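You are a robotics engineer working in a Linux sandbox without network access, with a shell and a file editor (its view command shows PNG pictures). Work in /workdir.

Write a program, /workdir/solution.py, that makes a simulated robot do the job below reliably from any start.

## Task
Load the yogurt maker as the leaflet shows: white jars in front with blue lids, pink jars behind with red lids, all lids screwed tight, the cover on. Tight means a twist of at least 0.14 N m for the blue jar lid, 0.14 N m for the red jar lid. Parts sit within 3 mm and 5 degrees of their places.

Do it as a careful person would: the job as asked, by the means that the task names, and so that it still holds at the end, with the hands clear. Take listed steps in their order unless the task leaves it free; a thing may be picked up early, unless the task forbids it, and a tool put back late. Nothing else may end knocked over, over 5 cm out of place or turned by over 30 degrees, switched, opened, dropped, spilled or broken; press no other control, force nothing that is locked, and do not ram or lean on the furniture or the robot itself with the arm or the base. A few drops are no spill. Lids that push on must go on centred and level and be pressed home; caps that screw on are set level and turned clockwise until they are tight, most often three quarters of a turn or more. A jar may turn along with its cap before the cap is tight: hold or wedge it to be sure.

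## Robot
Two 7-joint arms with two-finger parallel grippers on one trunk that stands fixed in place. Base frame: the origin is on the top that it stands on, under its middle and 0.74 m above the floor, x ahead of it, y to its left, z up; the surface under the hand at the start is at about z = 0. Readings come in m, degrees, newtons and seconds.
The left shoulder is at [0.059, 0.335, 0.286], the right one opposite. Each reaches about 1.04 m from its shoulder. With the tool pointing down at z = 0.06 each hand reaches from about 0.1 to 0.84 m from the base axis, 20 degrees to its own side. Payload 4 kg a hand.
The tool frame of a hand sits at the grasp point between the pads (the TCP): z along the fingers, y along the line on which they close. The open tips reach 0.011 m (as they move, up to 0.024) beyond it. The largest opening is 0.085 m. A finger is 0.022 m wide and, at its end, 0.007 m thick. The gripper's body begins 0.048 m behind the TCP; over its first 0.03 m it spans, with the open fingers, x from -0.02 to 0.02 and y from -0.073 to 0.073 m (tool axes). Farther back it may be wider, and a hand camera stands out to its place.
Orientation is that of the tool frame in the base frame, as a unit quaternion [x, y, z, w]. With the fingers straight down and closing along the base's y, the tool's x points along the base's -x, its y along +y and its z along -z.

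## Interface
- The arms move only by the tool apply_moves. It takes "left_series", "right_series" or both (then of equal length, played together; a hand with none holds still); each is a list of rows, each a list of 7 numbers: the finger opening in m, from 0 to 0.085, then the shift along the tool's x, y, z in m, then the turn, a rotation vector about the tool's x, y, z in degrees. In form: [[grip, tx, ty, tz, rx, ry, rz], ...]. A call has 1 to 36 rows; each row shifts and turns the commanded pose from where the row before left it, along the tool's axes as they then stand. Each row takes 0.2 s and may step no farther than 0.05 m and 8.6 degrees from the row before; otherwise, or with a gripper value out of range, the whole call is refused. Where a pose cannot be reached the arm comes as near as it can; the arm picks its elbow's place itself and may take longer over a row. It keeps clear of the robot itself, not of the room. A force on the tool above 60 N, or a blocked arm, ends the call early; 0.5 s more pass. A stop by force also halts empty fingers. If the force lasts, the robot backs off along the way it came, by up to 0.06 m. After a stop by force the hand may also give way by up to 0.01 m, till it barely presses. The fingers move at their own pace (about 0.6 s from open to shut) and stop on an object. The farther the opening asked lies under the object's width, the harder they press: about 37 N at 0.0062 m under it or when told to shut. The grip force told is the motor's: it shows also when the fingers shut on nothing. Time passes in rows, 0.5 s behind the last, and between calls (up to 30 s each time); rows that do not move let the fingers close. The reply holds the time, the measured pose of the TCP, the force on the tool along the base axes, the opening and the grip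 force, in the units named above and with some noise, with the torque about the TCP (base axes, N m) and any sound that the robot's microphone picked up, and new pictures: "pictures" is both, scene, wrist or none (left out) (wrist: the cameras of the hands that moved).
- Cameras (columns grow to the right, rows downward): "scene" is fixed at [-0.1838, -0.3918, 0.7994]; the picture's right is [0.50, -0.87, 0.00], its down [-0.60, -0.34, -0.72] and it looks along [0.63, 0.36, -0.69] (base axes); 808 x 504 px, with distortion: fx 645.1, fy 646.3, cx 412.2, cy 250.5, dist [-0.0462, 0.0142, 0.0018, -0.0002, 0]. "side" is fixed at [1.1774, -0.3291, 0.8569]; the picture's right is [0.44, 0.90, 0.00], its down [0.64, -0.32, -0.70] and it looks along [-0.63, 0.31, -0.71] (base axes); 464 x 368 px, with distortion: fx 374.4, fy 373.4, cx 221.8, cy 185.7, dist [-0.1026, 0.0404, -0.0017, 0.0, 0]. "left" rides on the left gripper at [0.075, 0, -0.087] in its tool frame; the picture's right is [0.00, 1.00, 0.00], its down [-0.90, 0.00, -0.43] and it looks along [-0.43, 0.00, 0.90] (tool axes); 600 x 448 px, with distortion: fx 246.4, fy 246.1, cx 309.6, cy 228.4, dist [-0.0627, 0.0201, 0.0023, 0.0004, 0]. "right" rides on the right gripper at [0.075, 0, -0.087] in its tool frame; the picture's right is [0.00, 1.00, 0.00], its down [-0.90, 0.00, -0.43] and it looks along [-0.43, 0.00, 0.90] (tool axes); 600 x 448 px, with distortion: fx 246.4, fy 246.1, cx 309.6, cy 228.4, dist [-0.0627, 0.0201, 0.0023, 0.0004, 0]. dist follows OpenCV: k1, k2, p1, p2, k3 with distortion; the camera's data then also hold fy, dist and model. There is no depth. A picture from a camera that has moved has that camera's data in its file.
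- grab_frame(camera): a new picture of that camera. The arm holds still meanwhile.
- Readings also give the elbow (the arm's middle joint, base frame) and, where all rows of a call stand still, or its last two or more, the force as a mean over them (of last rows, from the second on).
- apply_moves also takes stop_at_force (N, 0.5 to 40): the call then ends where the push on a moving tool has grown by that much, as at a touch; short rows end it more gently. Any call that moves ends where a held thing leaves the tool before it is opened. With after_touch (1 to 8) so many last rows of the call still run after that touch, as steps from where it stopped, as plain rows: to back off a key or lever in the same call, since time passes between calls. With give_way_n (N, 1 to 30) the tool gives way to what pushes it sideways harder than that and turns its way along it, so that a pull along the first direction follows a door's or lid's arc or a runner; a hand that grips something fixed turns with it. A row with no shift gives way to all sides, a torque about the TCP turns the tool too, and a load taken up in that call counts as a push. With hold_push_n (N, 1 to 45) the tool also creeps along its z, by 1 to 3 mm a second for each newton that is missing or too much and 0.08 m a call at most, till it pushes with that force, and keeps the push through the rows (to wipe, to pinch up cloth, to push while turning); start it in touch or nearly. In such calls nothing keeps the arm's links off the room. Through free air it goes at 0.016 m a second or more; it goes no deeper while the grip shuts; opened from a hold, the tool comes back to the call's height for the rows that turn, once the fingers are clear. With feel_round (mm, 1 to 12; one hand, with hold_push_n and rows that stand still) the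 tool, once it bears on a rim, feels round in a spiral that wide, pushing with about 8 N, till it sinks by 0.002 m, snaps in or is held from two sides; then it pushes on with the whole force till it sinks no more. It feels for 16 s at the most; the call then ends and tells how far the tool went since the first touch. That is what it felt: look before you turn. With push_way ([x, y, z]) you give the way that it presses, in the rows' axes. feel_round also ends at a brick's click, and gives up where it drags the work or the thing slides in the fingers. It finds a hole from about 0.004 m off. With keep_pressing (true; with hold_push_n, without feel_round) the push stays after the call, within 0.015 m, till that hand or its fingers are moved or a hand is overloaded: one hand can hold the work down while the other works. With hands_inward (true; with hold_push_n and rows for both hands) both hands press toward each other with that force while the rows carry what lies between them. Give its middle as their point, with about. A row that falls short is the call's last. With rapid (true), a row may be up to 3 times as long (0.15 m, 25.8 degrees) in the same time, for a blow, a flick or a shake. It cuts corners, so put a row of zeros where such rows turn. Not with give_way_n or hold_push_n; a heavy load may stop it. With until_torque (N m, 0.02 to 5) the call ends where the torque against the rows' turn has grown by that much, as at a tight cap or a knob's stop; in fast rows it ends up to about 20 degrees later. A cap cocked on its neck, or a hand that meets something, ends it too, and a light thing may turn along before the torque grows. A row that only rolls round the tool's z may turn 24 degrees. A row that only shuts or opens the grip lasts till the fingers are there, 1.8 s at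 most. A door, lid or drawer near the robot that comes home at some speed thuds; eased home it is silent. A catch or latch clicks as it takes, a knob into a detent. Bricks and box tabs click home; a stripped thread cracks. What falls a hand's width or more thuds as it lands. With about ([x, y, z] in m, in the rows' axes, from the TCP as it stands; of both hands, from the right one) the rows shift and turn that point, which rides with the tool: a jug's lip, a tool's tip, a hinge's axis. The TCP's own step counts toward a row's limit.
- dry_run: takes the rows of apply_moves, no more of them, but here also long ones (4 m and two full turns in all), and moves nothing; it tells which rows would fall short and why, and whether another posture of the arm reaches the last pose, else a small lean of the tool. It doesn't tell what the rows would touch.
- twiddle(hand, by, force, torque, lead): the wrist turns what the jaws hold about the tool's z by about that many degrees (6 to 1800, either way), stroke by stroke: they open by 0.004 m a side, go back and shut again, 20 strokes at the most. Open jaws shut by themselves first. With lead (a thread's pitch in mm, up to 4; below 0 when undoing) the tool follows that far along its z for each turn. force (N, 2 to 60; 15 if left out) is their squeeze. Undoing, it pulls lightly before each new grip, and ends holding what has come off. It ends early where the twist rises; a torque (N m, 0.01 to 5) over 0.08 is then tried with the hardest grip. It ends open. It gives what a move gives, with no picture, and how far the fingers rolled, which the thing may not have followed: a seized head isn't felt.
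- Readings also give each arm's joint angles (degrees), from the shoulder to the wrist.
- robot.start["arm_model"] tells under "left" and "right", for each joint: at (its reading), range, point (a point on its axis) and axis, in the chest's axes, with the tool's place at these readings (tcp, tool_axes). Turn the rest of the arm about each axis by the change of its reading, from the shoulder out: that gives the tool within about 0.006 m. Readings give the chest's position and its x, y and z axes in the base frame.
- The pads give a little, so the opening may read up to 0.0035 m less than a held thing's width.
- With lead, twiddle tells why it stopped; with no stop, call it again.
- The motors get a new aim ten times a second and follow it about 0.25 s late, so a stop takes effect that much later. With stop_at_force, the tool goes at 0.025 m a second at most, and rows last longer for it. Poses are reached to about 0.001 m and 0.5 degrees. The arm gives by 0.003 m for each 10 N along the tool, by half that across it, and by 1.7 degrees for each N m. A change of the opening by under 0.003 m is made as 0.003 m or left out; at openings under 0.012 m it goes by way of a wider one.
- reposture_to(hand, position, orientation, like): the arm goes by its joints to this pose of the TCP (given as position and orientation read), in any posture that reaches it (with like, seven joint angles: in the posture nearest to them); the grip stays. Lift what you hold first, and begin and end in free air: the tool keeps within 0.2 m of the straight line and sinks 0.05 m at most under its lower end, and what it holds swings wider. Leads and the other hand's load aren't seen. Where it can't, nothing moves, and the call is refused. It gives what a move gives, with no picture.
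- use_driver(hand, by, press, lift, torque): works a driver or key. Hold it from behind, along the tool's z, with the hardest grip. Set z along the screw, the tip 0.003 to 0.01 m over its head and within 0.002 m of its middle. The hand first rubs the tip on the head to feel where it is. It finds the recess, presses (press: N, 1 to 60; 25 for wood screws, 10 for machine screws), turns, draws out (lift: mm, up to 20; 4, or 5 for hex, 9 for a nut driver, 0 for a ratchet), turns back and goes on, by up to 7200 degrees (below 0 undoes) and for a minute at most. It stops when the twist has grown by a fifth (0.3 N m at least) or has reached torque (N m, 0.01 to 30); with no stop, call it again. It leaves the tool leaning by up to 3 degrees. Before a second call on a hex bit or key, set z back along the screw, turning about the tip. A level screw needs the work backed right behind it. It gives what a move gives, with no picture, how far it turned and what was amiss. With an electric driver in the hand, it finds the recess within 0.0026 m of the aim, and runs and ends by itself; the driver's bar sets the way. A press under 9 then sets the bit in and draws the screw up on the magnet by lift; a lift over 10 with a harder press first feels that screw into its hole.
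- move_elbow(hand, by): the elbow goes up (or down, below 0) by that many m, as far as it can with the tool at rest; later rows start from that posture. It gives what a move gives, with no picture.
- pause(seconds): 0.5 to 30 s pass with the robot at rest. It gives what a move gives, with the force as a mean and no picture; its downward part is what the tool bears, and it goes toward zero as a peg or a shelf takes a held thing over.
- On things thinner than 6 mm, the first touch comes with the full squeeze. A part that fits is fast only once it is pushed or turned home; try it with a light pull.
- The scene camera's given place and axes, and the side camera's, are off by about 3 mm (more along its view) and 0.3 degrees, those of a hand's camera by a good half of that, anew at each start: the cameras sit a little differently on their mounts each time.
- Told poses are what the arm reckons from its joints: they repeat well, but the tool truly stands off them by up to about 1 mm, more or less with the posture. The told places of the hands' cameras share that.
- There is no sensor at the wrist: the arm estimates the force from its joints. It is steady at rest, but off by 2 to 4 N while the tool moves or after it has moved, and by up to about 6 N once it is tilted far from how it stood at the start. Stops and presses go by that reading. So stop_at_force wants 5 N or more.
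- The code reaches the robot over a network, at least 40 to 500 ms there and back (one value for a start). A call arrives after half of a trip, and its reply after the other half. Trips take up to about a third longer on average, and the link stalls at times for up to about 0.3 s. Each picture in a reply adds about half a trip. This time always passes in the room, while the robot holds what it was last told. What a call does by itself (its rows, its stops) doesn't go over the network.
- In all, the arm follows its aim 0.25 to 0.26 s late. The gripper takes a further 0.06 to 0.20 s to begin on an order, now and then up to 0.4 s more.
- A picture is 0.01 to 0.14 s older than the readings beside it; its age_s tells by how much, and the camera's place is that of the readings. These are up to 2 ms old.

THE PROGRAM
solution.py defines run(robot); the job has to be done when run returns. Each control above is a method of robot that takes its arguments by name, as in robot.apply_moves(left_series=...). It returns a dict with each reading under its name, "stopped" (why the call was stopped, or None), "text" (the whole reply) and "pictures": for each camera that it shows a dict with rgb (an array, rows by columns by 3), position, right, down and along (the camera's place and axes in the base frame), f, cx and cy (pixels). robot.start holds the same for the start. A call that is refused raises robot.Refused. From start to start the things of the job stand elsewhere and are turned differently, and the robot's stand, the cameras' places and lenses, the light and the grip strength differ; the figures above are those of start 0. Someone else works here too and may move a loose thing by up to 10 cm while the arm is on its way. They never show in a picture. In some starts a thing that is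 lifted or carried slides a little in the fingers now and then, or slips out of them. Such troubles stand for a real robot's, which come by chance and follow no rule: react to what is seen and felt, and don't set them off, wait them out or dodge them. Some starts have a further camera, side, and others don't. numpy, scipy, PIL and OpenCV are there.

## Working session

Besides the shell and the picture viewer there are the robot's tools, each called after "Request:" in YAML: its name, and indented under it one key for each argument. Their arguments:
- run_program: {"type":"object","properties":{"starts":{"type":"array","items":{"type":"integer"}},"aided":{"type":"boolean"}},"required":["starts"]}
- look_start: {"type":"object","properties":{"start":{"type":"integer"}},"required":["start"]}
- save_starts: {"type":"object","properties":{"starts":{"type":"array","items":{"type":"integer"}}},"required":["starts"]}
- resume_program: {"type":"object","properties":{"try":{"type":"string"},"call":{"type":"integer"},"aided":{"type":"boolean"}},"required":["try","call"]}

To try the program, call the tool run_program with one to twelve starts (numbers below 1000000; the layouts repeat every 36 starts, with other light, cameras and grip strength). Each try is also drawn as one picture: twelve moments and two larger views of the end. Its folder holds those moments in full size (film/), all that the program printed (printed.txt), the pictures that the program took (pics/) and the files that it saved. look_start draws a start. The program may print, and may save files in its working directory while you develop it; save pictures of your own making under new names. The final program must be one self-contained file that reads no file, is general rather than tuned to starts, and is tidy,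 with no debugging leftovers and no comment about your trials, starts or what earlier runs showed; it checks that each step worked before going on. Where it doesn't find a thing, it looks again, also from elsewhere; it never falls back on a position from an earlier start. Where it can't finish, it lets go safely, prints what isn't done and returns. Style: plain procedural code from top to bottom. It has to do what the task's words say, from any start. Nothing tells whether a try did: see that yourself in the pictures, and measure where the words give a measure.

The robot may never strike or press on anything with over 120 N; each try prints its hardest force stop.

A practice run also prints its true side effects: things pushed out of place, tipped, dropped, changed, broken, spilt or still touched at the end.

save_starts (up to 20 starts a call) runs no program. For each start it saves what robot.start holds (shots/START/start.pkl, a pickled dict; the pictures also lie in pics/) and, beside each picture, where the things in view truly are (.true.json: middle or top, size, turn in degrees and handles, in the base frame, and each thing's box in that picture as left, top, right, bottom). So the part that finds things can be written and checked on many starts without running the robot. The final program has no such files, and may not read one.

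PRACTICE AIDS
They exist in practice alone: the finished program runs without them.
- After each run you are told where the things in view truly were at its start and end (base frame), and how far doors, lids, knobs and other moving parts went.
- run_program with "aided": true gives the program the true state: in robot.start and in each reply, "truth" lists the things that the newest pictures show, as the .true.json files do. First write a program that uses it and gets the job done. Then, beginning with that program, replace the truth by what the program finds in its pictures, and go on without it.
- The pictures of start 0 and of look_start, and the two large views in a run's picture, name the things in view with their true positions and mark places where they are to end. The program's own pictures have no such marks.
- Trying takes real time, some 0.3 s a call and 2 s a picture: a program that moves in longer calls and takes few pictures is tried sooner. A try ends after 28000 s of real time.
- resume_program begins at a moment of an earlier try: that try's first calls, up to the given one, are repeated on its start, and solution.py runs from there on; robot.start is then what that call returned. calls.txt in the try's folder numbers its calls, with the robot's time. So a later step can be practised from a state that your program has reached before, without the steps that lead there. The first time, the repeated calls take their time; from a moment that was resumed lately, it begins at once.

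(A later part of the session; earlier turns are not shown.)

Request:
run_program:
  starts: [15,16,34,23,32,19]
  aided: true

```text
start 15: the program ran to its end; ended at 1052 s after 547 calls; force stops 0; side effects: none; picture: runs/032_start15/film.png
truly, at the start (base frame, m): yogurt maker base middle [0.537, 0.035, 0.027], turned 4.0 degrees; white yogurt jar middle [0.337, -0.102, 0.033], turned 5.0 degrees; white yogurt jar middle [0.24, 0.134, 0.033], turned 1.0 degrees; white yogurt jar middle [0.186, -0.202, 0.033], turned -13.0 degrees; pink yogurt jar middle [0.312, 0.029, 0.033], turned 16.0 degrees; pink yogurt jar middle [0.26, -0.066, 0.033], turned -4.0 degrees; pink yogurt jar middle [0.229, 0.031, 0.033], turned 10.0 degrees; clear cover middle [0.884, 0.038, 0.039], turned -6.0 degrees; blue jar lid middle [0.434, -0.168, 0.007], turned 0.0 degrees; blue jar lid middle [0.602, -0.183, 0.007], turned 168.0 degrees; blue jar lid middle [0.778, -0.177, 0.007], turned 154.0 degrees; red jar lid middle [0.52, -0.16, 0.007], turned 17.0 degrees; red jar lid middle [0.686, -0.129, 0.007], turned 8.0 degrees; red jar lid middle [0.88, -0.113, 0.007], turned 137.0 degrees; yogurt maker leaflet middle [0.506, 0.253, 0.133], turned 0.0 degrees
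truly, at the end (base frame, m): yogurt maker base middle [0.537, 0.035, 0.027], turned 4.0 degrees; white yogurt jar middle [0.68, -0.15, 0.032], turned -171.0 degrees; white yogurt jar middle [0.24, 0.134, 0.033], turned 1.0 degrees; white yogurt jar middle [0.615, 0.003, 0.051], turned -12.0 degrees; pink yogurt jar middle [0.535, 0.074, 0.051], turned -97.0 degrees; pink yogurt jar middle [0.459, 0.068, 0.051], turned 135.0 degrees; pink yogurt jar middle [0.61, 0.079, 0.051], turned -18.0 degrees; clear cover middle [0.884, 0.038, 0.039], turned -6.0 degrees; blue jar lid middle [0.434, -0.168, 0.007], turned 0.0 degrees; blue jar lid middle [0.589, -0.168, 0.007], turned 165.0 degrees; blue jar lid middle [0.778, -0.177, 0.007], turned 154.0 degrees; red jar lid middle [0.52, -0.16, 0.007], turned 17.0 degrees; red jar lid middle [0.706, -0.1, 0.007], turned 9.0 degrees; red jar lid middle [0.88, -0.113, 0.007], turned 137.0 degrees; yogurt maker leaflet middle [0.506, 0.253, 0.133], turned 0.0 degrees
[197 t384] TEXT heard: thud
[310 t606] STOP stopped in row 5 (left hand): the held thing left the tool; the commanded pose is now the measured one
Stopped: no white jar could be brought to its place. Not done: white jar, white jar.

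start 16: the program ran to its end; ended at 1030 s after 510 calls; force stops 0; side effects: none; picture: runs/032_start16/film.png
truly, at the start (base frame, m): yogurt maker base middle [0.616, 0.07, 0.027], turned -1.0 degrees; white yogurt jar middle [0.386, -0.071, 0.033], turned 3.0 degrees; white yogurt jar middle [0.322, 0.128, 0.033], turned -21.0 degrees; white yogurt jar middle [0.235, -0.082, 0.033], turned -23.0 degrees; pink yogurt jar middle [0.43, 0.166, 0.033], turned 13.0 degrees; pink yogurt jar middle [0.326, 0.025, 0.033], turned 34.0 degrees; pink yogurt jar middle [0.199, 0.098, 0.033], turned -14.0 degrees; clear cover middle [0.929, 0.062, 0.039], turned -8.0 degrees; blue jar lid middle [0.602, -0.191, 0.007], turned -101.0 degrees; blue jar lid middle [0.674, -0.096, 0.007], turned 27.0 degrees; blue jar lid middle [0.732, -0.216, 0.007], turned 16.0 degrees; red jar lid middle [0.556, -0.083, 0.007], turned 17.0 degrees; red jar lid middle [0.785, -0.115, 0.007], turned 99.0 degrees; red jar lid middle [0.907, -0.179, 0.007], turned 24.0 degrees; yogurt maker leaflet middle [0.551, 0.329, 0.133], turned -1.0 degrees
truly, at the end (base frame, m): yogurt maker base middle [0.616, 0.07, 0.027], turned -1.0 degrees; white yogurt jar middle [0.693, 0.032, 0.051], turned -85.0 degrees; white yogurt jar middle [0.541, 0.033, 0.051], turned 147.0 degrees; white yogurt jar middle [0.617, 0.033, 0.051], turned 66.0 degrees; pink yogurt jar middle [0.617, 0.109, 0.051], turned 12.0 degrees; pink yogurt jar middle [0.694, 0.106, 0.051], turned 78.0 degrees; pink yogurt jar middle [0.541, 0.111, 0.051], turned -57.0 degrees; clear cover middle [0.929, 0.062, 0.039], turned -8.0 degrees; blue jar lid middle [0.602, -0.191, 0.007], turned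 -101.0 degrees; blue jar lid middle [0.674, -0.096, 0.007], turned 27.0 degrees; blue jar lid middle [0.732, -0.216, 0.007], turned 16.0 degrees; red jar lid middle [0.556, -0.083, 0.007], turned 17.0 degrees; red jar lid middle [0.785, -0.115, 0.007], turned 99.0 degrees; red jar lid middle [0.907, -0.179, 0.007], turned 24.0 degrees; yogurt maker leaflet middle [0.551, 0.329, 0.133], turned -1.0 degrees
[91 t178] TEXT heard: thud
[391 t783] STOP stopped in row 5 (left hand): the held thing left the tool; the commanded pose is now the measured one

start 34: the program ran to its end; ended at 961 s after 424 calls; force stops 0; side effects: none; picture: runs/032_start34/film.png
truly, at the start (base frame, m): yogurt maker base middle [0.43, -0.247, 0.027], turned -89.0 degrees; white yogurt jar middle [0.313, -0.044, 0.033], turned -88.0 degrees; white yogurt jar middle [0.503, 0.051, 0.033], turned -69.0 degrees; white yogurt jar middle [0.217, 0.066, 0.033], turned -55.0 degrees; pink yogurt jar middle [0.462, -0.045, 0.033], turned -94.0 degrees; pink yogurt jar middle [0.206, -0.044, 0.033], turned -119.0 degrees; pink yogurt jar middle [0.379, 0.109, 0.033], turned -124.0 degrees; clear cover middle [0.453, -0.584, 0.039], turned -86.0 degrees; blue jar lid middle [0.286, -0.148, 0.007], turned -94.0 degrees; blue jar lid middle [0.259, -0.309, 0.007], turned 166.0 degrees; blue jar lid middle [0.16, -0.36, 0.007], turned -58.0 degrees; red jar lid middle [0.257, -0.221, 0.007], turned -88.0 degrees; red jar lid middle [0.275, -0.425, 0.007], turned -28.0 degrees; red jar lid middle [0.168, -0.541, 0.007], turned -113.0 degrees; yogurt maker leaflet middle [0.681, -0.261, 0.133], turned -89.0 degrees
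truly, at the end (base frame, m): yogurt maker base middle [0.43, -0.248, 0.027], turned -89.0 degrees; white yogurt jar middle [0.393, -0.249, 0.051], turned -109.0 degrees; white yogurt jar middle [0.391, -0.172, 0.051], turned 125.0 degrees; white yogurt jar middle [0.394, -0.325, 0.051], turned -78.0 degrees; pink yogurt jar middle [0.471, -0.323, 0.051], turned -167.0 degrees; pink yogurt jar middle [0.468, -0.248, 0.051], turned 159.0 degrees; pink yogurt jar middle [0.467, -0.172, 0.051], turned -96.0 degrees; clear cover middle [0.453, -0.584, 0.039], turned -86.0 degrees; blue jar lid middle [0.286, -0.148, 0.007], turned -94.0 degrees; blue jar lid middle [0.259, -0.309, 0.007], turned 166.0 degrees; blue jar lid middle [0.16, -0.36, 0.007], turned -58.0 degrees; red jar lid middle [0.257, -0.221, 0.007], turned -88.0 degrees; red jar lid middle [0.275, -0.425, 0.007], turned -28.0 degrees; red jar lid middle [0.168, -0.541, 0.007], turned -113.0 degrees

start 23: the program ran to its end; ended at 728 s after 374 calls; force stops 0; side effects: none; picture: runs/032_start23/film.png
truly, at the start (base frame, m): yogurt maker base middle [0.474, -0.157, 0.027], turned -39.0 degrees; white yogurt jar middle [0.28, -0.08, 0.033], turned -57.0 degrees; white yogurt jar middle [0.322, 0.088, 0.033], turned -23.0 degrees; white yogurt jar middle [0.102, 0.016, 0.033], turned -41.0 degrees; pink yogurt jar middle [0.338, -0.029, 0.033], turned -44.0 degrees; pink yogurt jar middle [0.145, -0.078, 0.033], turned -23.0 degrees; pink yogurt jar middle [0.265, 0.184, 0.033], turned -17.0 degrees; clear cover middle [0.704, -0.372, 0.039], turned -39.0 degrees; blue jar lid middle [0.245, -0.25, 0.007], turned -55.0 degrees; blue jar lid middle [0.393, -0.324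, 0.007], turned -22.0 degrees; blue jar lid middle [0.42, -0.502, 0.007], turned -69.0 degrees; red jar lid middle [0.339, -0.262, 0.007], turned -45.0 degrees; red jar lid middle [0.476, -0.42, 0.007], turned -15.0 degrees; red jar lid middle [0.577, -0.469, 0.007], turned -51.0 degrees; yogurt maker leaflet middle [0.57, 0.101, 0.133], turned -39.0 degrees
truly, at the end (base frame, m): yogurt maker base middle [0.474, -0.157, 0.027], turned -39.0 degrees; white yogurt jar middle [0.277, -0.081, 0.033], turned -57.0 degrees; white yogurt jar middle [0.322, 0.088, 0.033], turned -23.0 degrees; white yogurt jar middle [0.102, 0.016, 0.033], turned -41.0 degrees; pink yogurt jar middle [0.559, -0.175, 0.051], turned -25.0 degrees; pink yogurt jar middle [0.498, -0.126, 0.051], turned 176.0 degrees; pink yogurt jar middle [0.324, 0.213, 0.027], turned -62.0 degrees; clear cover middle [0.704, -0.372, 0.039], turned -39.0 degrees; blue jar lid middle [0.245, -0.25, 0.007], turned -55.0 degrees; blue jar lid middle [0.393, -0.324, 0.007], turned -22.0 degrees; blue jar lid middle [0.42, -0.502, 0.007], turned -69.0 degrees; red jar lid middle [0.339, -0.262, 0.007], turned -45.0 degrees; red jar lid middle [0.476, -0.42, 0.007], turned -15.0 degrees; red jar lid middle [0.577, -0.469, 0.007], turned -51.0 degrees
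[46 t92] TEXT heard: thud
Stopped: no pink jar could be brought to its place. Not done: pink jar, white jar, white jar, white jar.

start 32: the program ran to its end; ended at 837 s after 355 calls; force stops 0; side effects: yogurt jar broken; spilled 77 ml or g; something was spilt; picture: runs/032_start32/film.png
truly, at the start (base frame, m): yogurt maker base middle [0.365, -0.1, 0.027], turned -90.0 degrees; white yogurt jar middle [0.272, 0.088, 0.033], turned -82.0 degrees; white yogurt jar middle [0.466, 0.12, 0.033], turned -108.0 degrees; white yogurt jar middle [0.255, 0.293, 0.033], turned -96.0 degrees; pink yogurt jar middle [0.377, 0.096, 0.033], turned -97.0 degrees; pink yogurt jar middle [0.149, 0.155, 0.033], turned -77.0 degrees; pink yogurt jar middle [0.338, 0.317, 0.033], turned -110.0 degrees; clear cover middle [0.393, -0.441, 0.039], turned -87.0 degrees; blue jar lid middle [0.126, -0.096, 0.007], turned -94.0 degrees; blue jar lid middle [0.214, -0.169, 0.007], turned -98.0 degrees; blue jar lid middle [0.151, -0.321, 0.007], turned -97.0 degrees; red jar lid middle [0.227, -0.09, 0.007], turned -92.0 degrees; red jar lid middle [0.247, -0.286, 0.007], turned -79.0 degrees; red jar lid middle [0.234, -0.408, 0.007], turned -118.0 degrees; yogurt maker leaflet middle [0.637, -0.054, 0.133], turned -88.0 degrees
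truly, at the end (base frame, m): yogurt maker base middle [0.365, -0.1, 0.027], turned -90.0 degrees; white yogurt jar middle [0.272, 0.088, 0.033], turned -82.0 degrees; white yogurt jar middle [0.466, 0.12, 0.033], turned -108.0 degrees; white yogurt jar middle [0.255, 0.293, 0.033], turned -96.0 degrees; pink yogurt jar middle [0.403, -0.176, 0.051], turned -163.0 degrees; pink yogurt jar middle [6.095, -12.37, -60.751], turned 5.0 degrees; pink yogurt jar middle [0.404, -0.1, 0.051], turned 2.0 degrees; clear cover middle [0.393, -0.441, 0.039], turned -87.0 degrees; blue jar lid middle [0.126, -0.096, 0.007], turned -94.0 degrees; blue jar lid middle [0.214, -0.169, 0.007], turned -98.0 degrees; blue jar lid middle [0.151, -0.321, 0.007], turned -97.0 degrees; red jar lid middle [0.227, -0.09, 0.007], turned -92.0 degrees; red jar lid middle [0.247, -0.286, 0.007], turned -79.0 degrees; red jar lid middle [0.234, -0.408, 0.007], turned -118.0 degrees
[173 t395] STOP stopped in row 6 (right hand): the held thing left the tool; the commanded pose is now the measured one
Stopped: not found: pink jar. Not done: pink jar, white jar, white jar, white jar.

start 19: the program ran to its end; ended at 1178 s after 556 calls; force stops 0; side effects: none; picture: runs/032_start19/film.png
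truly, at the start (base frame, m): yogurt maker base middle [0.59, 0.078, 0.027], turned 3.0 degrees; white yogurt jar middle [0.385, -0.074, 0.033], turned -2.0 degrees; white yogurt jar middle [0.288, 0.157, 0.033], turned 18.0 degrees; white yogurt jar middle [0.293, -0.098, 0.033], turned 5.0 degrees; pink yogurt jar middle [0.397, 0.092, 0.033], turned -4.0 degrees; pink yogurt jar middle [0.312, 0.002, 0.033], turned 13.0 degrees; pink yogurt jar middle [0.187, 0.016, 0.033], turned 27.0 degrees; clear cover middle [0.942, 0.075, 0.039], turned 2.0 degrees; blue jar lid middle [0.497, -0.12, 0.007], turned 7.0 degrees; blue jar lid middle [0.663, -0.11, 0.007], turned 16.0 degrees; blue jar lid middle [0.823, -0.084, 0.007], turned -4.0 degrees; red jar lid middle [0.577, -0.138, 0.007], turned 11.0 degrees; red jar lid middle [0.746, -0.112, 0.007], turned -11.0 degrees; red jar lid middle [0.913, -0.123, 0.007], turned -1.0 degrees; yogurt maker leaflet middle [0.575, 0.304, 0.133], turned -3.0 degrees
truly, at the end (base frame, m): yogurt maker base middle [0.59, 0.079, 0.027], turned 3.0 degrees; white yogurt jar middle [0.591, 0.042, 0.051], turned 119.0 degrees; white yogurt jar middle [0.516, 0.038, 0.051], turned -96.0 degrees; white yogurt jar middle [0.667, 0.045, 0.051], turned -8.0 degrees; pink yogurt jar middle [0.664, 0.121, 0.051], turned 13.0 degrees; pink yogurt jar middle [0.513, 0.114, 0.051], turned -52.0 degrees; pink yogurt jar middle [0.588, 0.117, 0.051], turned 89.0 degrees; clear cover middle [0.942, 0.075, 0.039], turned 2.0 degrees; blue jar lid middle [0.537, -0.146, 0.007], turned 7.0 degrees; blue jar lid middle [0.663, -0.11, 0.007], turned 16.0 degrees; blue jar lid middle [0.823, -0.084, 0.007], turned -4.0 degrees; red jar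 lid middle [0.592, -0.142, 0.007], turned 17.0 degrees; red jar lid middle [0.746, -0.112, 0.007], turned -11.0 degrees; red jar lid middle [0.913, -0.123, 0.007], turned -1.0 degrees
[50 t109] TEXT heard: thud
[305 t644] TEXT heard: thud
```

```bash
cd /workdir; ls runs | tail -12; wc -l src/*.py; cat dev/build.sh; cat src/a_head.py src/b_motion.py
```

```text
031_start31
031_start33
031_start34
031_start5
031_start6
031_start9
032_start15
032_start16
032_start19
032_start23
032_start32
032_start34
   78 src/a_head.py
  482 src/b_motion.py
  288 src/c_see.py
  132 src/c_survey.py
   84 src/c_truth.py
  451 src/d_job.py
   11 src/force.py
   31 src/force2.py
   98 src/log.py
   16 src/probe1.py
   28 src/probe2.py
   27 src/probe3.py
 1726 total
#!/bin/bash
# build.sh [extra dev file]
cd /workdir
cat src/a_head.py src/b_motion.py src/c_see.py src/c_survey.py src/d_job.py > solution.py
for f in "$@"; do cat src/$f.py >> solution.py; done
python3 -c "import ast;ast.parse(open('/workdir/solution.py').read())"
"""Load the yogurt maker in the leaflet's order.

Pink jars go into the back row and get red lids, white jars go into the front row and get
blue lids, and the cover goes on last. Everything is found with the hand cameras.

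A pose is [x, y, z, heading, pitch]: the TCP's place, the direction in which the hand's
camera stands out, and how far the fingers lean from straight down toward that direction.
Lengths are in metres and angles in degrees.
"""
import contextlib
import itertools

import cv2
import numpy as np
from scipy.spatial.transform import Rotation

HANDS = ("left", "right")
OTHER = {"left": "right", "right": "left"}

# The parts. A thing's place is the middle of its foot; the leaflet's is on its lower edge.
BASE_HALF = np.array([0.131, 0.093])
SIDES = np.array([[1, 0], [0, 1], [-1, 0], [0, -1]])
DECK_Z, RIM_Z, RIM_WIDTH = 0.048, 0.054, 0.0075
WELLS = np.array([[x, y] for y in (-0.038, 0.038) for x in (-0.076, 0.0, 0.076)])
WELL_RADIUS = 0.0296
COVER_HALF, COVER_HEIGHT = np.array([0.1225, 0.0845]), 0.056
HANDLE_HALF, HANDLE_TOP = np.array([0.030, 0.006]), 0.078
LEAFLET_LENGTH, LEAFLET_HEIGHT, LEAFLET_LEAN = 0.42, 0.265, 0.151
YOGURT_RADIUS, YOGURT_Z = 0.024, (0.006, 0.0495)
SCREWED_Z, TIGHT_TWIST = 0.074, 0.14
COUNTS = {"leaflet": 1, "base": 1, "cover": 1,
          "red lid": 3, "blue lid": 3, "pink jar": 3, "white jar": 3}

# The leaflet's steps, each with the wells that it is about.
FRONT_ROW, BACK_ROW = (0, 1, 2), (3, 4, 5)
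STEPS = (("pink jar", BACK_ROW), ("red lid", BACK_ROW),
         ("white jar", FRONT_ROW), ("blue lid", FRONT_ROW), ("cover", (None,)))

# How each part is handled: its width and height, the opening on the way down and for letting
# go, the height of the fingertips over its foot, the height at which its foot is to rest, and
# how much higher it may seem to be and yet be seated. A shallow seat also has the height of
# its rim, and the shift and turn with which the part lands squarely on that rim.
GRIPS = {
    "jar": dict(width=0.054, height=0.066, open=0.076, free=0.063, tips=0.035,
                rest=0.018, allowed=0.022),
    "lying": dict(width=0.054, height=0.054, open=0.070, free=0.063, tips=0.015),
    "endwise": dict(width=0.066, height=0.054, open=0.080, free=0.075, tips=0.016),
    "lid": dict(width=0.055, height=0.014, open=0.074, free=0.064, tips=0.003,
                rest=0.077, allowed=0.0025, rim=0.0835, shift=0.0045, turn=0),
    "cover": dict(width=0.012, height=0.078, open=0.044, free=0.030, tips=0.060,
                  rest=0.046, allowed=0.0025, rim=RIM_Z, shift=0, turn=4),
}
ROUND = ("jar", "lid")
PITCHES = (0, 15, 30, 45, 55, -15, -30)
QUARTER_TURN = np.linspace(-35, 55, 13)
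CARRY_Z, SWING_Z = 0.104, 0.055
RUN_OPENING, RUN_PUSH, TIGHT_PUSH = 0.036, 16, 44
PARK = {"left": np.array([0.41, 0.26, 0.50, -40.0, 10.0]),
        "right": np.array([0.37, -0.48, 0.50, -25.0, 25.0])}
STAGING = {"left": np.array([0.42, 0.08]), "right": np.array([0.42, -0.2])}
SURVEY = {"left": [[0.30, 0.08, 0.40, -45.0, 0.0], [0.48, 0.08, 0.40, -25.0, 35.0]],
          "right": [[0.32, -0.25, 0.40, 10.0, 0.0], [0.45, -0.35, 0.40, -15.0, 35.0]]}
SURVEY_SHIFTS = ([0, 0, 0, 0, 0], [0.07, -0.07, -0.03, 25, 0], [0.06, 0.03, 0.03, -25, 5])
CAMERA_PLACE = [0.075, 0, -0.087]

# The colours of the parts, and the stretch of the top that is searched for them.
COLOURS = ("red", "blue", "pink", "white", "clear", "dark", "green")
CELL = 0.003
GRID = np.mgrid[-0.1:1.15:CELL, -0.8:0.55:CELL]

# What the program knows as it goes: the robot, its last reading, the things, what is held.
S = {}


class Trouble(Exception):
    """A step can't be finished."""


# ---------------------------------------------------------------- geometry

def spin(degrees, axis="z"):
    """Rotation matrices about one of the axes."""
    vector = np.multiply.outer(degrees, np.eye(3)["xyz".index(axis)])
    return Rotation.from_rotvec(vector, degrees=True).as_matrix()


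def wrap(degrees, period=360.0):
    return (degrees + period / 2) % period - period / 2


def orientation(poses):
    return spin(poses[..., 3]) @ spin(-poses[..., 4], "y") @ np.diag([1.0, -1.0, -1.0])


def heading_of(axes):
    return np.degrees(np.arctan2(axes[..., 0, 1], -axes[..., 1, 1]))


def at_height(poses, z):
    moved = np.array(poses, float)
    moved[..., 2] = z
    return moved


def to_world(thing, points):
    return thing["place"] + np.asarray(points) @ spin(thing["yaw"]).T


def shape_of(thing):
    return thing["kind"].split()[-1]


def apart(thing, other):
    return np.linalg.norm((thing["place"] - other["place"])[:2])


def found(kind):
    return [thing for thing in S["things"] if thing["kind"] == kind]


def behind_leaflet(points):
    """How far the points lie behind the leaflet's lower edge, toward the wall.

    Till the leaflet is found, the wall is taken to be right beside the left arm.
    """
    assumed = dict(place=S["arms"]["left"]["shoulder"] - [0, LEAFLET_LEAN, 0], yaw=0.0)
    leaflet = [*found("leaflet"), assumed][0]
    return (points - leaflet["place"]) @ spin(leaflet["yaw"])[:, 1]


def resting_spot(well, z):
    """A place in a well or, with none, over the base's middle, and the base's yaw."""
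    middle = (0, 0) if well is None else WELLS[well]
    return dict(place=to_world(S["base"], [*middle, z]), yaw=S["base"]["yaw"])


def in_well(well):
    return [thing for thing in S["things"] if well is not None and thing["well"] == well]


def tool_frame(hand):
    reading = S["reading"]
    return (np.array(reading[hand + "_position"]),
            Rotation.from_quat(reading[hand + "_orientation"]).as_matrix())


def pose_now(hand):
    position, axes = tool_frame(hand)
    return np.r_[position, heading_of(axes), np.degrees(np.arctan2(axes[2, 0], -axes[2, 2]))]


def joints_now(hand):
    return np.array(S["reading"][hand + "_joint angles"], float)


def tip_reach(opening):
    """How far the fingertips stand beyond the TCP."""
    return np.interp(opening, [0.012, 0.03, 0.055, 0.07, 0.085],
                     [0.0248, 0.0239, 0.0206, 0.0168, 0.0114])


# ---------------------------------------------------------------- the arms

def read_arm(start, hand):
    """The arm's model in the base frame; its points end with the TCP."""
    model, chest = start["arm_model"][hand], np.array(start["chest axes"])
    axes = np.array(model["axis"]) @ chest
    axes /= np.linalg.norm(axes, axis=1, keepdims=True)
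    points = np.array(model["point"] + [model["tcp"]]) @ chest + start["chest position"]
    return dict(at=np.array(model["at"]), range=np.array(model["range"]), axes=axes,
                cross=np.cross(np.eye(3), axes[:, None]), points=points,
                tool=(np.array(model["tool_axes"]) @ chest).T, shoulder=points[1],
                links=np.linalg.norm(np.diff(points[1::2], axis=0), axis=1))


def forward(hand, joints):
    """The joints' points with the TCP, the joints' axes, and the tool's axes."""
    arm = S["arms"][hand]
    angles = np.radians(joints - arm["at"])[..., None, None]
    steps = (np.eye(3) + np.sin(angles) * arm["cross"]
             + (1 - np.cos(angles)) * (arm["cross"] @ arm["cross"]))
    turn = np.broadcast_to(np.eye(3), joints.shape[:-1] + (3, 3))
    points, axes = [turn @ arm["points"][0]], []
    for i in range(7):
        axes.append(turn @ arm["axes"][i])
        turn = turn @ steps[..., i, :, :]
        points.append(points[-1] + turn @ (arm["points"][i + 1] - arm["points"][i]))
    return np.stack(points, -2), np.stack(axes, -2), turn @ arm["tool"]


def wrist_offset(hand, poses):
    """The wrist's place as seen from the shoulder."""
    arm = S["arms"][hand]
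    return poses[..., :3] - arm["links"][2] * orientation(poses)[..., 2] - arm["shoulder"]


def elbow_up(hand, poses):
    """Joint angles that reach the poses with the elbow straight up."""
    upper, fore, _ = S["arms"][hand]["links"]
    x, y, z = np.moveaxis(wrist_offset(hand, poses), -1, 0)
    span = np.sqrt(x * x + y * y + z * z)
    bend = np.arccos(np.clip((span ** 2 - upper ** 2 - fore ** 2) / (2 * upper * fore), -1, 1))
    lean = np.arccos(z / span) - np.arctan2(fore * np.sin(bend), upper + fore * np.cos(bend))
    swing, lean, bend = np.degrees([np.arctan2(y, x), lean, bend])
    _, axes, tool = forward(hand, np.zeros(7))
    forearm = spin(swing) @ spin(lean + bend, "y")
    rest = np.swapaxes(forearm, -1, -2) @ orientation(poses) @ tool.T
    side = np.where(rest[..., 0, 2] < 0, -1, 1)
    wrist = np.degrees([np.arctan2(side * rest[..., 1, 2], side * rest[..., 0, 2]),
                        side * np.arccos(np.clip(rest[..., 2, 2], -1, 1)),
                        np.arctan2(side * rest[..., 2, 1], -side * rest[..., 2, 0])])
    senses = np.sign(axes[:, 1] + axes[:, 2])
    return np.stack([swing, lean, 0 * swing, bend, *wrist], -1) * senses


def track(hand, joints, poses):
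    """The joint angles with which the arm will follow the poses."""
    followed = []
    for position, wanted in zip(poses[:, :3], orientation(poses)):
        for _ in range(2):
            points, axes, tool = forward(hand, joints)
            error = np.r_[position - points[-1], np.cross(tool.T, wanted.T).sum(0) / 2]
            rates = np.hstack([np.cross(axes, points[-1] - points[:-1]), axes])
            step = rates @ np.linalg.solve(rates.T @ rates + 1e-5 * np.eye(6), error)
            joints = joints + np.degrees(step)
        followed.append(joints)
    return np.array(followed)


def joint_room(hand, joints):
    """Degrees left to the nearest limit; a stretched elbow counts as one."""
    low, high = S["arms"][hand]["range"].T
    room = np.minimum(joints - low, high - joints).min(-1)
    return np.minimum(room, joints[..., 3] - 8)


# ---------------------------------------------------------------- keeping clear

def hand_boxes(opening):
    """Boxes (low and high corner, tool frame) round the fingers, the body and the camera."""
    tip, inner = tip_reach(opening), opening / 2
    finger = np.array([
        [[-0.011, inner, tip - 0.006], [0.011, inner + 0.007, tip]],
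        [[-0.0135, inner, tip - 0.038], [0.0135, inner + 0.014, tip - 0.006]],
        [[-0.02, inner, -0.088], [0.02, min(inner + 0.036, 0.075), tip - 0.038]]])
    body = [[[-0.02, -0.06, -0.095], [0.02, 0.06, -0.048]],
            [[-0.058, -0.02, -0.125], [-0.03, 0.02, -0.083]],
            [[0.062, -0.015, -0.118], [0.10, 0.015, -0.083]],
            [[0.04, -0.047, -0.175], [0.075, 0.047, -0.14]]]
    return np.concatenate([finger, finger * [1, -1, 1], body])


def box_edges(low, high, spacing):
    """Points along the edges of a box."""
    counts = np.ceil(np.abs(np.subtract(high, low)) / spacing).astype(int) + 1
    shares = np.stack(np.meshgrid(*[np.linspace(0, 1, n) for n in counts]), -1).reshape(-1, 3)
    return low + shares[(shares % 1 == 0).sum(1) >= 2] * np.subtract(high, low)


def circle(radius, z, count):
    angles = np.linspace(0, 2 * np.pi, count, endpoint=False)
    return np.c_[radius * np.cos(angles), radius * np.sin(angles), np.full(count, z)]


def body_points(shape):
    """Points round the foot and the top of a part."""
    if shape == "base":
        return box_edges(np.r_[-BASE_HALF, 0], np.r_[BASE_HALF, RIM_Z], 0.05)
    if shape == "cover":
        return box_edges(np.r_[-COVER_HALF, 0], np.r_[COVER_HALF, COVER_HEIGHT], 0.025)
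    grip = GRIPS[shape]
    return np.vstack([circle(grip["width"] / 2, z, 16) for z in (0, grip["height"])])


def load_points(hand):
    """Points round what the hand holds, in the tool frame, allowing for it to slide down."""
    held = S["held"]
    if held is None or held["hand"] != hand:
        return np.zeros((0, 3))
    points = body_points(shape_of(held["thing"]))
    points[points[:, 2] == 0, 2] = -0.01
    return held["offset"] + points @ held["axes"].T


def prism(middle, half, radius=0.0, axes=np.eye(3), margin=0.0):
    """An obstacle: a box whose cross-section is grown by a radius."""
    return np.r_[middle, half, radius, margin, axes.ravel()]


def rod(start, end, radius, margin=0.015):
    along = np.subtract(end, start)
    axes = Rotation.align_vectors([along], [[0, 0, 1]])[0].as_matrix()
    half = [0, 0, np.linalg.norm(along) / 2 + radius]
    return prism(start + along / 2, half, radius, axes, margin)


def thing_prisms(thing):
    shape, axes = shape_of(thing), spin(thing["yaw"])
    if shape == "leaflet":
        slope = axes @ spin(-np.degrees(np.arctan2(LEAFLET_LEAN, LEAFLET_HEIGHT)), "x")
        half = np.array([LEAFLET_LENGTH / 2, 0.05, np.hypot(LEAFLET_LEAN, LEAFLET_HEIGHT) / 2])
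        return [prism(thing["place"] + slope @ (half * [0, 1, 1]), half, 0, slope, 0.015)]
    if shape == "base":
        rims = [prism(to_world(thing, [*(side * (BASE_HALF - RIM_WIDTH / 2)), 0]),
                      [*np.where(side, RIM_WIDTH / 2, BASE_HALF), RIM_Z], 0, axes)
                for side in SIDES]
        return [prism(thing["place"], [*BASE_HALF, DECK_Z], 0, axes), *rims]
    if shape == "cover":
        return [prism(to_world(thing, [0, 0, top / 2]), [*half, top / 2], 0, axes)
                for half, top in ((COVER_HALF, COVER_HEIGHT), (HANDLE_HALF, HANDLE_TOP))]
    half = [0, 0, GRIPS[shape]["height"] / 2]
    return [prism(thing["place"] + half, half, GRIPS[shape]["width"] / 2)]


def standing_prisms(skip=()):
    """The camera mast, the arms' columns, and the things that aren't skipped."""
    prisms = [prism([0, 0, 0], [0, 0, 0.09], 0.052, margin=0.01),
              prism([-0.02, 0, 0.1], [0.095, 0.028, 0.01], margin=0.01),
              rod([-0.005, 0, 0.11], [-0.19, 0, 0.85], 0.02)]
    prisms += [prism(arm["shoulder"] * [1, 1, 0], [0, 0, 0.33], 0.05, margin=0.015)
               for arm in S["arms"].values()]
    held = [S["held"]["thing"]] if S["held"] else []
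    for thing in S["things"]:
        if not any(thing is skipped for skipped in [*skip, *held]):
            prisms += thing_prisms(thing)
    return prisms


def obstacles(hand, skip=(), ahead=False):
    """What stands about, and the other arm: in planning ahead parked, with a wider berth."""
    other = OTHER[hand]
    points, _, tool = forward(other, elbow_up(other, PARK[other]) if ahead else joints_now(other))
    berth = 0.03 if ahead else 0.012
    return standing_prisms(skip) + [
        rod(points[1], points[3], 0.06, berth), rod(points[3], points[5], 0.055, berth),
        rod(points[5], points[7] - 0.1 * tool[:, 2], 0.05, berth),
        prism(points[7] + tool @ [0.02, 0, -0.075], [0.08, 0.075, 0.1], 0, tool, berth)]


def distances(points, row):
    """How far the points are from an obstacle, less its margin."""
    beyond = np.maximum(np.abs((points - row[:3]) @ row[8:].reshape(3, 3)) - row[3:6], 0)
    sideways = np.maximum(np.hypot(beyond[..., 0], beyond[..., 1]) - row[6], 0)
    return np.hypot(sideways, beyond[..., 2]) - row[7]


def gaps(hand, joints, poses, opening, prisms, loaded=True):
    """For each posture and obstacle, its distance from the arm, the hand and the hand's load.

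    The hand is taken to be at the poses or, with none, where the joints put it.
    """
    chain, _, axes = forward(hand, joints)
    shoulder, elbow, wrist, tcp = np.moveaxis(chain[:, 1::2], 1, 0)
    if poses is not None:
        tcp, axes = poses[:, :3], orientation(poses)
    local = [box_edges(low, high, 0.016) for low, high in hand_boxes(opening)]
    local = np.vstack(local + [load_points(hand)] * loaded)
    points = tcp[:, None] + local @ np.swapaxes(axes, 1, 2)
    links = [np.linspace(shoulder, elbow, 9, axis=1)[:, 4:], np.linspace(elbow, wrist, 7, axis=1),
             np.linspace(wrist, tcp - 0.14 * axes[..., 2], 5, axis=1)]
    radii = np.r_[np.zeros(len(local)), [0.06] * 6, [0.052] * 7, [0.046] * 4]
    points = np.concatenate([points] + links, 1)
    return np.array([(distances(points, row) - radii).min(1) for row in prisms]).T


def pose_costs(hand, poses, opening, prisms):
    """How awkward each pose is: near a limit or near a thing. Infinite where it can't be taken."""
    joints = elbow_up(hand, poses)
    room = joint_room(hand, joints)
    costs = np.full(len(poses), np.inf)
    able = np.flatnonzero(room > 4)
    if len(able):
        joints = joints[able]
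        near = gaps(hand, joints, poses[able], opening, prisms, loaded=False)
        sideways = np.sin(np.radians(joints[:, 4:6])).prod(1)
        costs[able] = (4 * np.exp(-np.maximum(near, 0) / 0.005).sum(1)
                       + 4 * np.exp(-room[able] / 8) + (joints[:, 6] / 140) ** 2
                       + 4 * sideways ** 2 + np.where(near.min(1) < 0.002, np.inf, 0))
    return costs


# ---------------------------------------------------------------- moving

def note(reading):
    """Keep the newest reading, and let a held thing go along with its hand."""
    S["reading"] = reading
    if S["held"]:
        held = S["held"]
        position, axes = tool_frame(held["hand"])
        turned = axes @ held["axes"]
        held["thing"]["place"] = position + axes @ held["offset"]
        held["thing"]["yaw"] = np.degrees(np.arctan2(turned[1, 0], turned[0, 0]))
    return reading


def play(hand, rows, **options):
    """Run rows of shifts and turns. Tells whether they ran to their end."""
    rows = [[S["opening"][hand], *map(float, row)] for row in rows]
    S["lag"][hand] = np.zeros(6)
    for first in range(0, len(rows), 36):
        series = {hand + "_series": rows[first:first + 36]}
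        if note(S["robot"].apply_moves(**series, **options))["stopped"]:
            return False
    return True


def rows_through(hand, poses):
    """The rows that lead from where the tool stands through the poses."""
    position, axes = tool_frame(hand)
    positions = np.vstack([position, poses[:, :3]])
    frames = np.concatenate([[axes], orientation(poses)])
    back = np.swapaxes(frames[:-1], 1, 2)
    shifts = (back @ np.diff(positions, axis=0)[..., None])[..., 0]
    return np.hstack([shifts, Rotation.from_matrix(back @ frames[1:]).as_rotvec(degrees=True)])


def follow(hand, poses, **options):
    """Move through the poses. Rows count from the arm's last aim, which the tool lags behind."""
    rows = rows_through(hand, poses)
    rows[0] -= S["lag"][hand]
    done = play(hand, rows, **options)
    lag = rows_through(hand, poses[-1:])[0]
    if done and np.linalg.norm(lag[:3]) < 0.002 and np.linalg.norm(lag[3:]) < 1:
        S["lag"][hand] = 0.7 * lag
    return done


def spaced(poses, step):
    """The same way in steps that fit a row, without its first pose."""
    moves = np.diff(poses, axis=0)
    lengths = np.maximum(np.linalg.norm(moves[:, :3], axis=1) / step,
                         np.hypot(moves[:, 3], moves[:, 4]) / 7.5)
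    along = np.r_[0, np.cumsum(lengths + 1e-9)]
    marks = np.linspace(0, along[-1], int(np.ceil(along[-1])) + 1)[1:]
    return np.stack([np.interp(marks, along, column) for column in poses.T], 1)


def straight(hand, goal, step=0.03, **options):
    """A short move in a straight line."""
    start, goal = pose_now(hand), np.array(goal, float)
    goal[3] = start[3] + wrap(goal[3] - start[3])
    return follow(hand, spaced(np.array([start, goal]), step), **options)


def rise_to(hand, z):
    """Go straight up. Fingers that spring back from a push end a call early, so try again."""
    for _ in range(6):
        if straight(hand, at_height(pose_now(hand), z), 0.02):
            return
    raise Trouble(f"the {hand} hand is stuck")


def set_opening(hand, opening):
    """Move the fingers and give the width that they come to."""
    if opening != S["opening"][hand]:
        S["opening"][hand] = opening
        play(hand, np.zeros((2, 6)))
    return S["reading"][hand + "_grip_width"]


def way_is_clear(hand, poses):
    """Whether the arm can follow the poses, coming no nearer to anything than it may."""
    reach = S["arms"][hand]["links"][:2].sum() - 0.003
    if np.linalg.norm(wrist_offset(hand, poses), axis=1).max() > reach:
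        return False
    followed = np.vstack([joints_now(hand), track(hand, joints_now(hand), poses)])
    room = joint_room(hand, followed)
    if room.min() < min(3, room[0] - 0.5) or abs(followed[-1, 4]) > 100:
        return False
    if np.abs(np.diff(followed, axis=0)).max() > 25:
        return False
    # The elbow keeps in front of the wall, or near its shoulder.
    shoulder, elbow = behind_leaflet(forward(hand, followed)[0][:, [1, 3]]).T
    if elbow.max() > max(0.1, shoulder[0] + 0.02, elbow[0] + 0.005):
        return False
    near = gaps(hand, followed, np.vstack([pose_now(hand), poses]), S["opening"][hand],
                obstacles(hand))
    ends = np.minimum(near[0], np.maximum(near[-1], 0.003))
    return bool((near >= np.minimum(0.004, ends - 0.002)).all())


def ways(hand, goal):
    """Ways to a pose, the plainest first: round the shoulder or straight, flat or arched."""
    start, goal = pose_now(hand), np.array(goal, float)
    shares = np.linspace(0, 1, 41)
    postures = np.linspace(joints_now(hand), elbow_up(hand, goal), len(shares))
    headings = np.unwrap(heading_of(forward(hand, postures)[2]), period=360)
    unwound = start[3] + headings[-1] - headings[0]
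    goal[3] = unwound + wrap(goal[3] - unwound)
    line = np.linspace(start, goal, len(shares))
    wrist = wrist_offset(hand, line) @ [1, 1j, 0]
    bow = wrist[0] * (wrist[-1] / wrist[0]) ** shares - wrist
    arch = np.minimum(1, 5 * np.minimum(shares, 1 - shares))
    for rise in (0.0, 0.03, 0.08, 0.16, 0.25):
        for curve in (1.0, 0.0, 2.5, -2.0):
            way = line.copy()
            way[:, :3] += np.c_[curve * bow.real, curve * bow.imag, rise * arch]
            yield spaced(way, 0.03 if S["held"] else 0.04)


def go_by_joints(hand, goal):
    """Turn the joints to the goal's posture, if there is room for the tool to stray on the way."""
    postures = np.linspace(joints_now(hand), elbow_up(hand, goal), 15)
    way = forward(hand, postures)[0][:, -1]
    stray = np.linalg.norm(way - np.linspace(way[0], way[-1], len(way)), axis=1)
    near = gaps(hand, postures, None, S["opening"][hand], obstacles(hand)).min(1)
    if (near < 0.015 + stray / 2).any() or joint_room(hand, postures[-1]) < 4:
        return False
    quaternion = Rotation.from_matrix(orientation(goal)).as_quat()
    S["lag"][hand] = np.zeros(6)
    with contextlib.suppress(S["robot"].Refused):
        note(S["robot"].reposture_to(hand=hand, position=goal[:3].tolist(),
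                                     orientation=quaternion.tolist(), like=postures[-1].tolist()))
    return np.linalg.norm(pose_now(hand)[:3] - goal[:3]) < 0.015


def raise_elbow(hand, slack):
    """Bring the elbow back up if the upper arm has rolled by more than the slack."""
    if abs(joints_now(hand)[2]) > 35:
        S["lag"][hand] = np.zeros(6)
        note(S["robot"].move_elbow(hand=hand, by=0.4))
    if abs(joints_now(hand)[2]) > slack:
        go_by_joints(hand, pose_now(hand))


def go_direct(hand, goal):
    """Take the plainest clear way to a pose. Tells whether the hand got there."""
    for slack in (18, 4):
        raise_elbow(hand, slack)
        for way in ways(hand, goal):
            if way_is_clear(hand, way):
                return follow(hand, way) and np.linalg.norm(pose_now(hand)[:3] - goal[:3]) < 0.015
    return False


def travel(hand, goal):
    """Go to a pose through free air, if need be by high stops. Tells whether it got there."""
    if go_direct(hand, goal):
        return True
    stop = pose_now(hand)
    stop[:2] += 0.2 * (STAGING[hand] - stop[:2])
    stop[2], stop[4] = max(stop[2], 0.3), stop[4] if S["held"] else 0
    for stop in (stop, np.r_[STAGING[hand], 0.36, 0, goal[4]]):
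        if not S["reading"]["stopped"] and go_direct(hand, stop) and go_direct(hand, goal):
            return True
    if S["held"] or S["reading"]["stopped"]:
        return False
    return go_by_joints(hand, PARK[hand]) and go_direct(hand, goal)


def park(hand):
    if np.linalg.norm(pose_now(hand)[:3] - PARK[hand][:3]) > 0.03 and not travel(hand, PARK[hand]):
        raise Trouble(f"the {hand} arm finds no way to its resting place")


def use_hand(hand):
    park(OTHER[hand])
    S["working"] = hand
```

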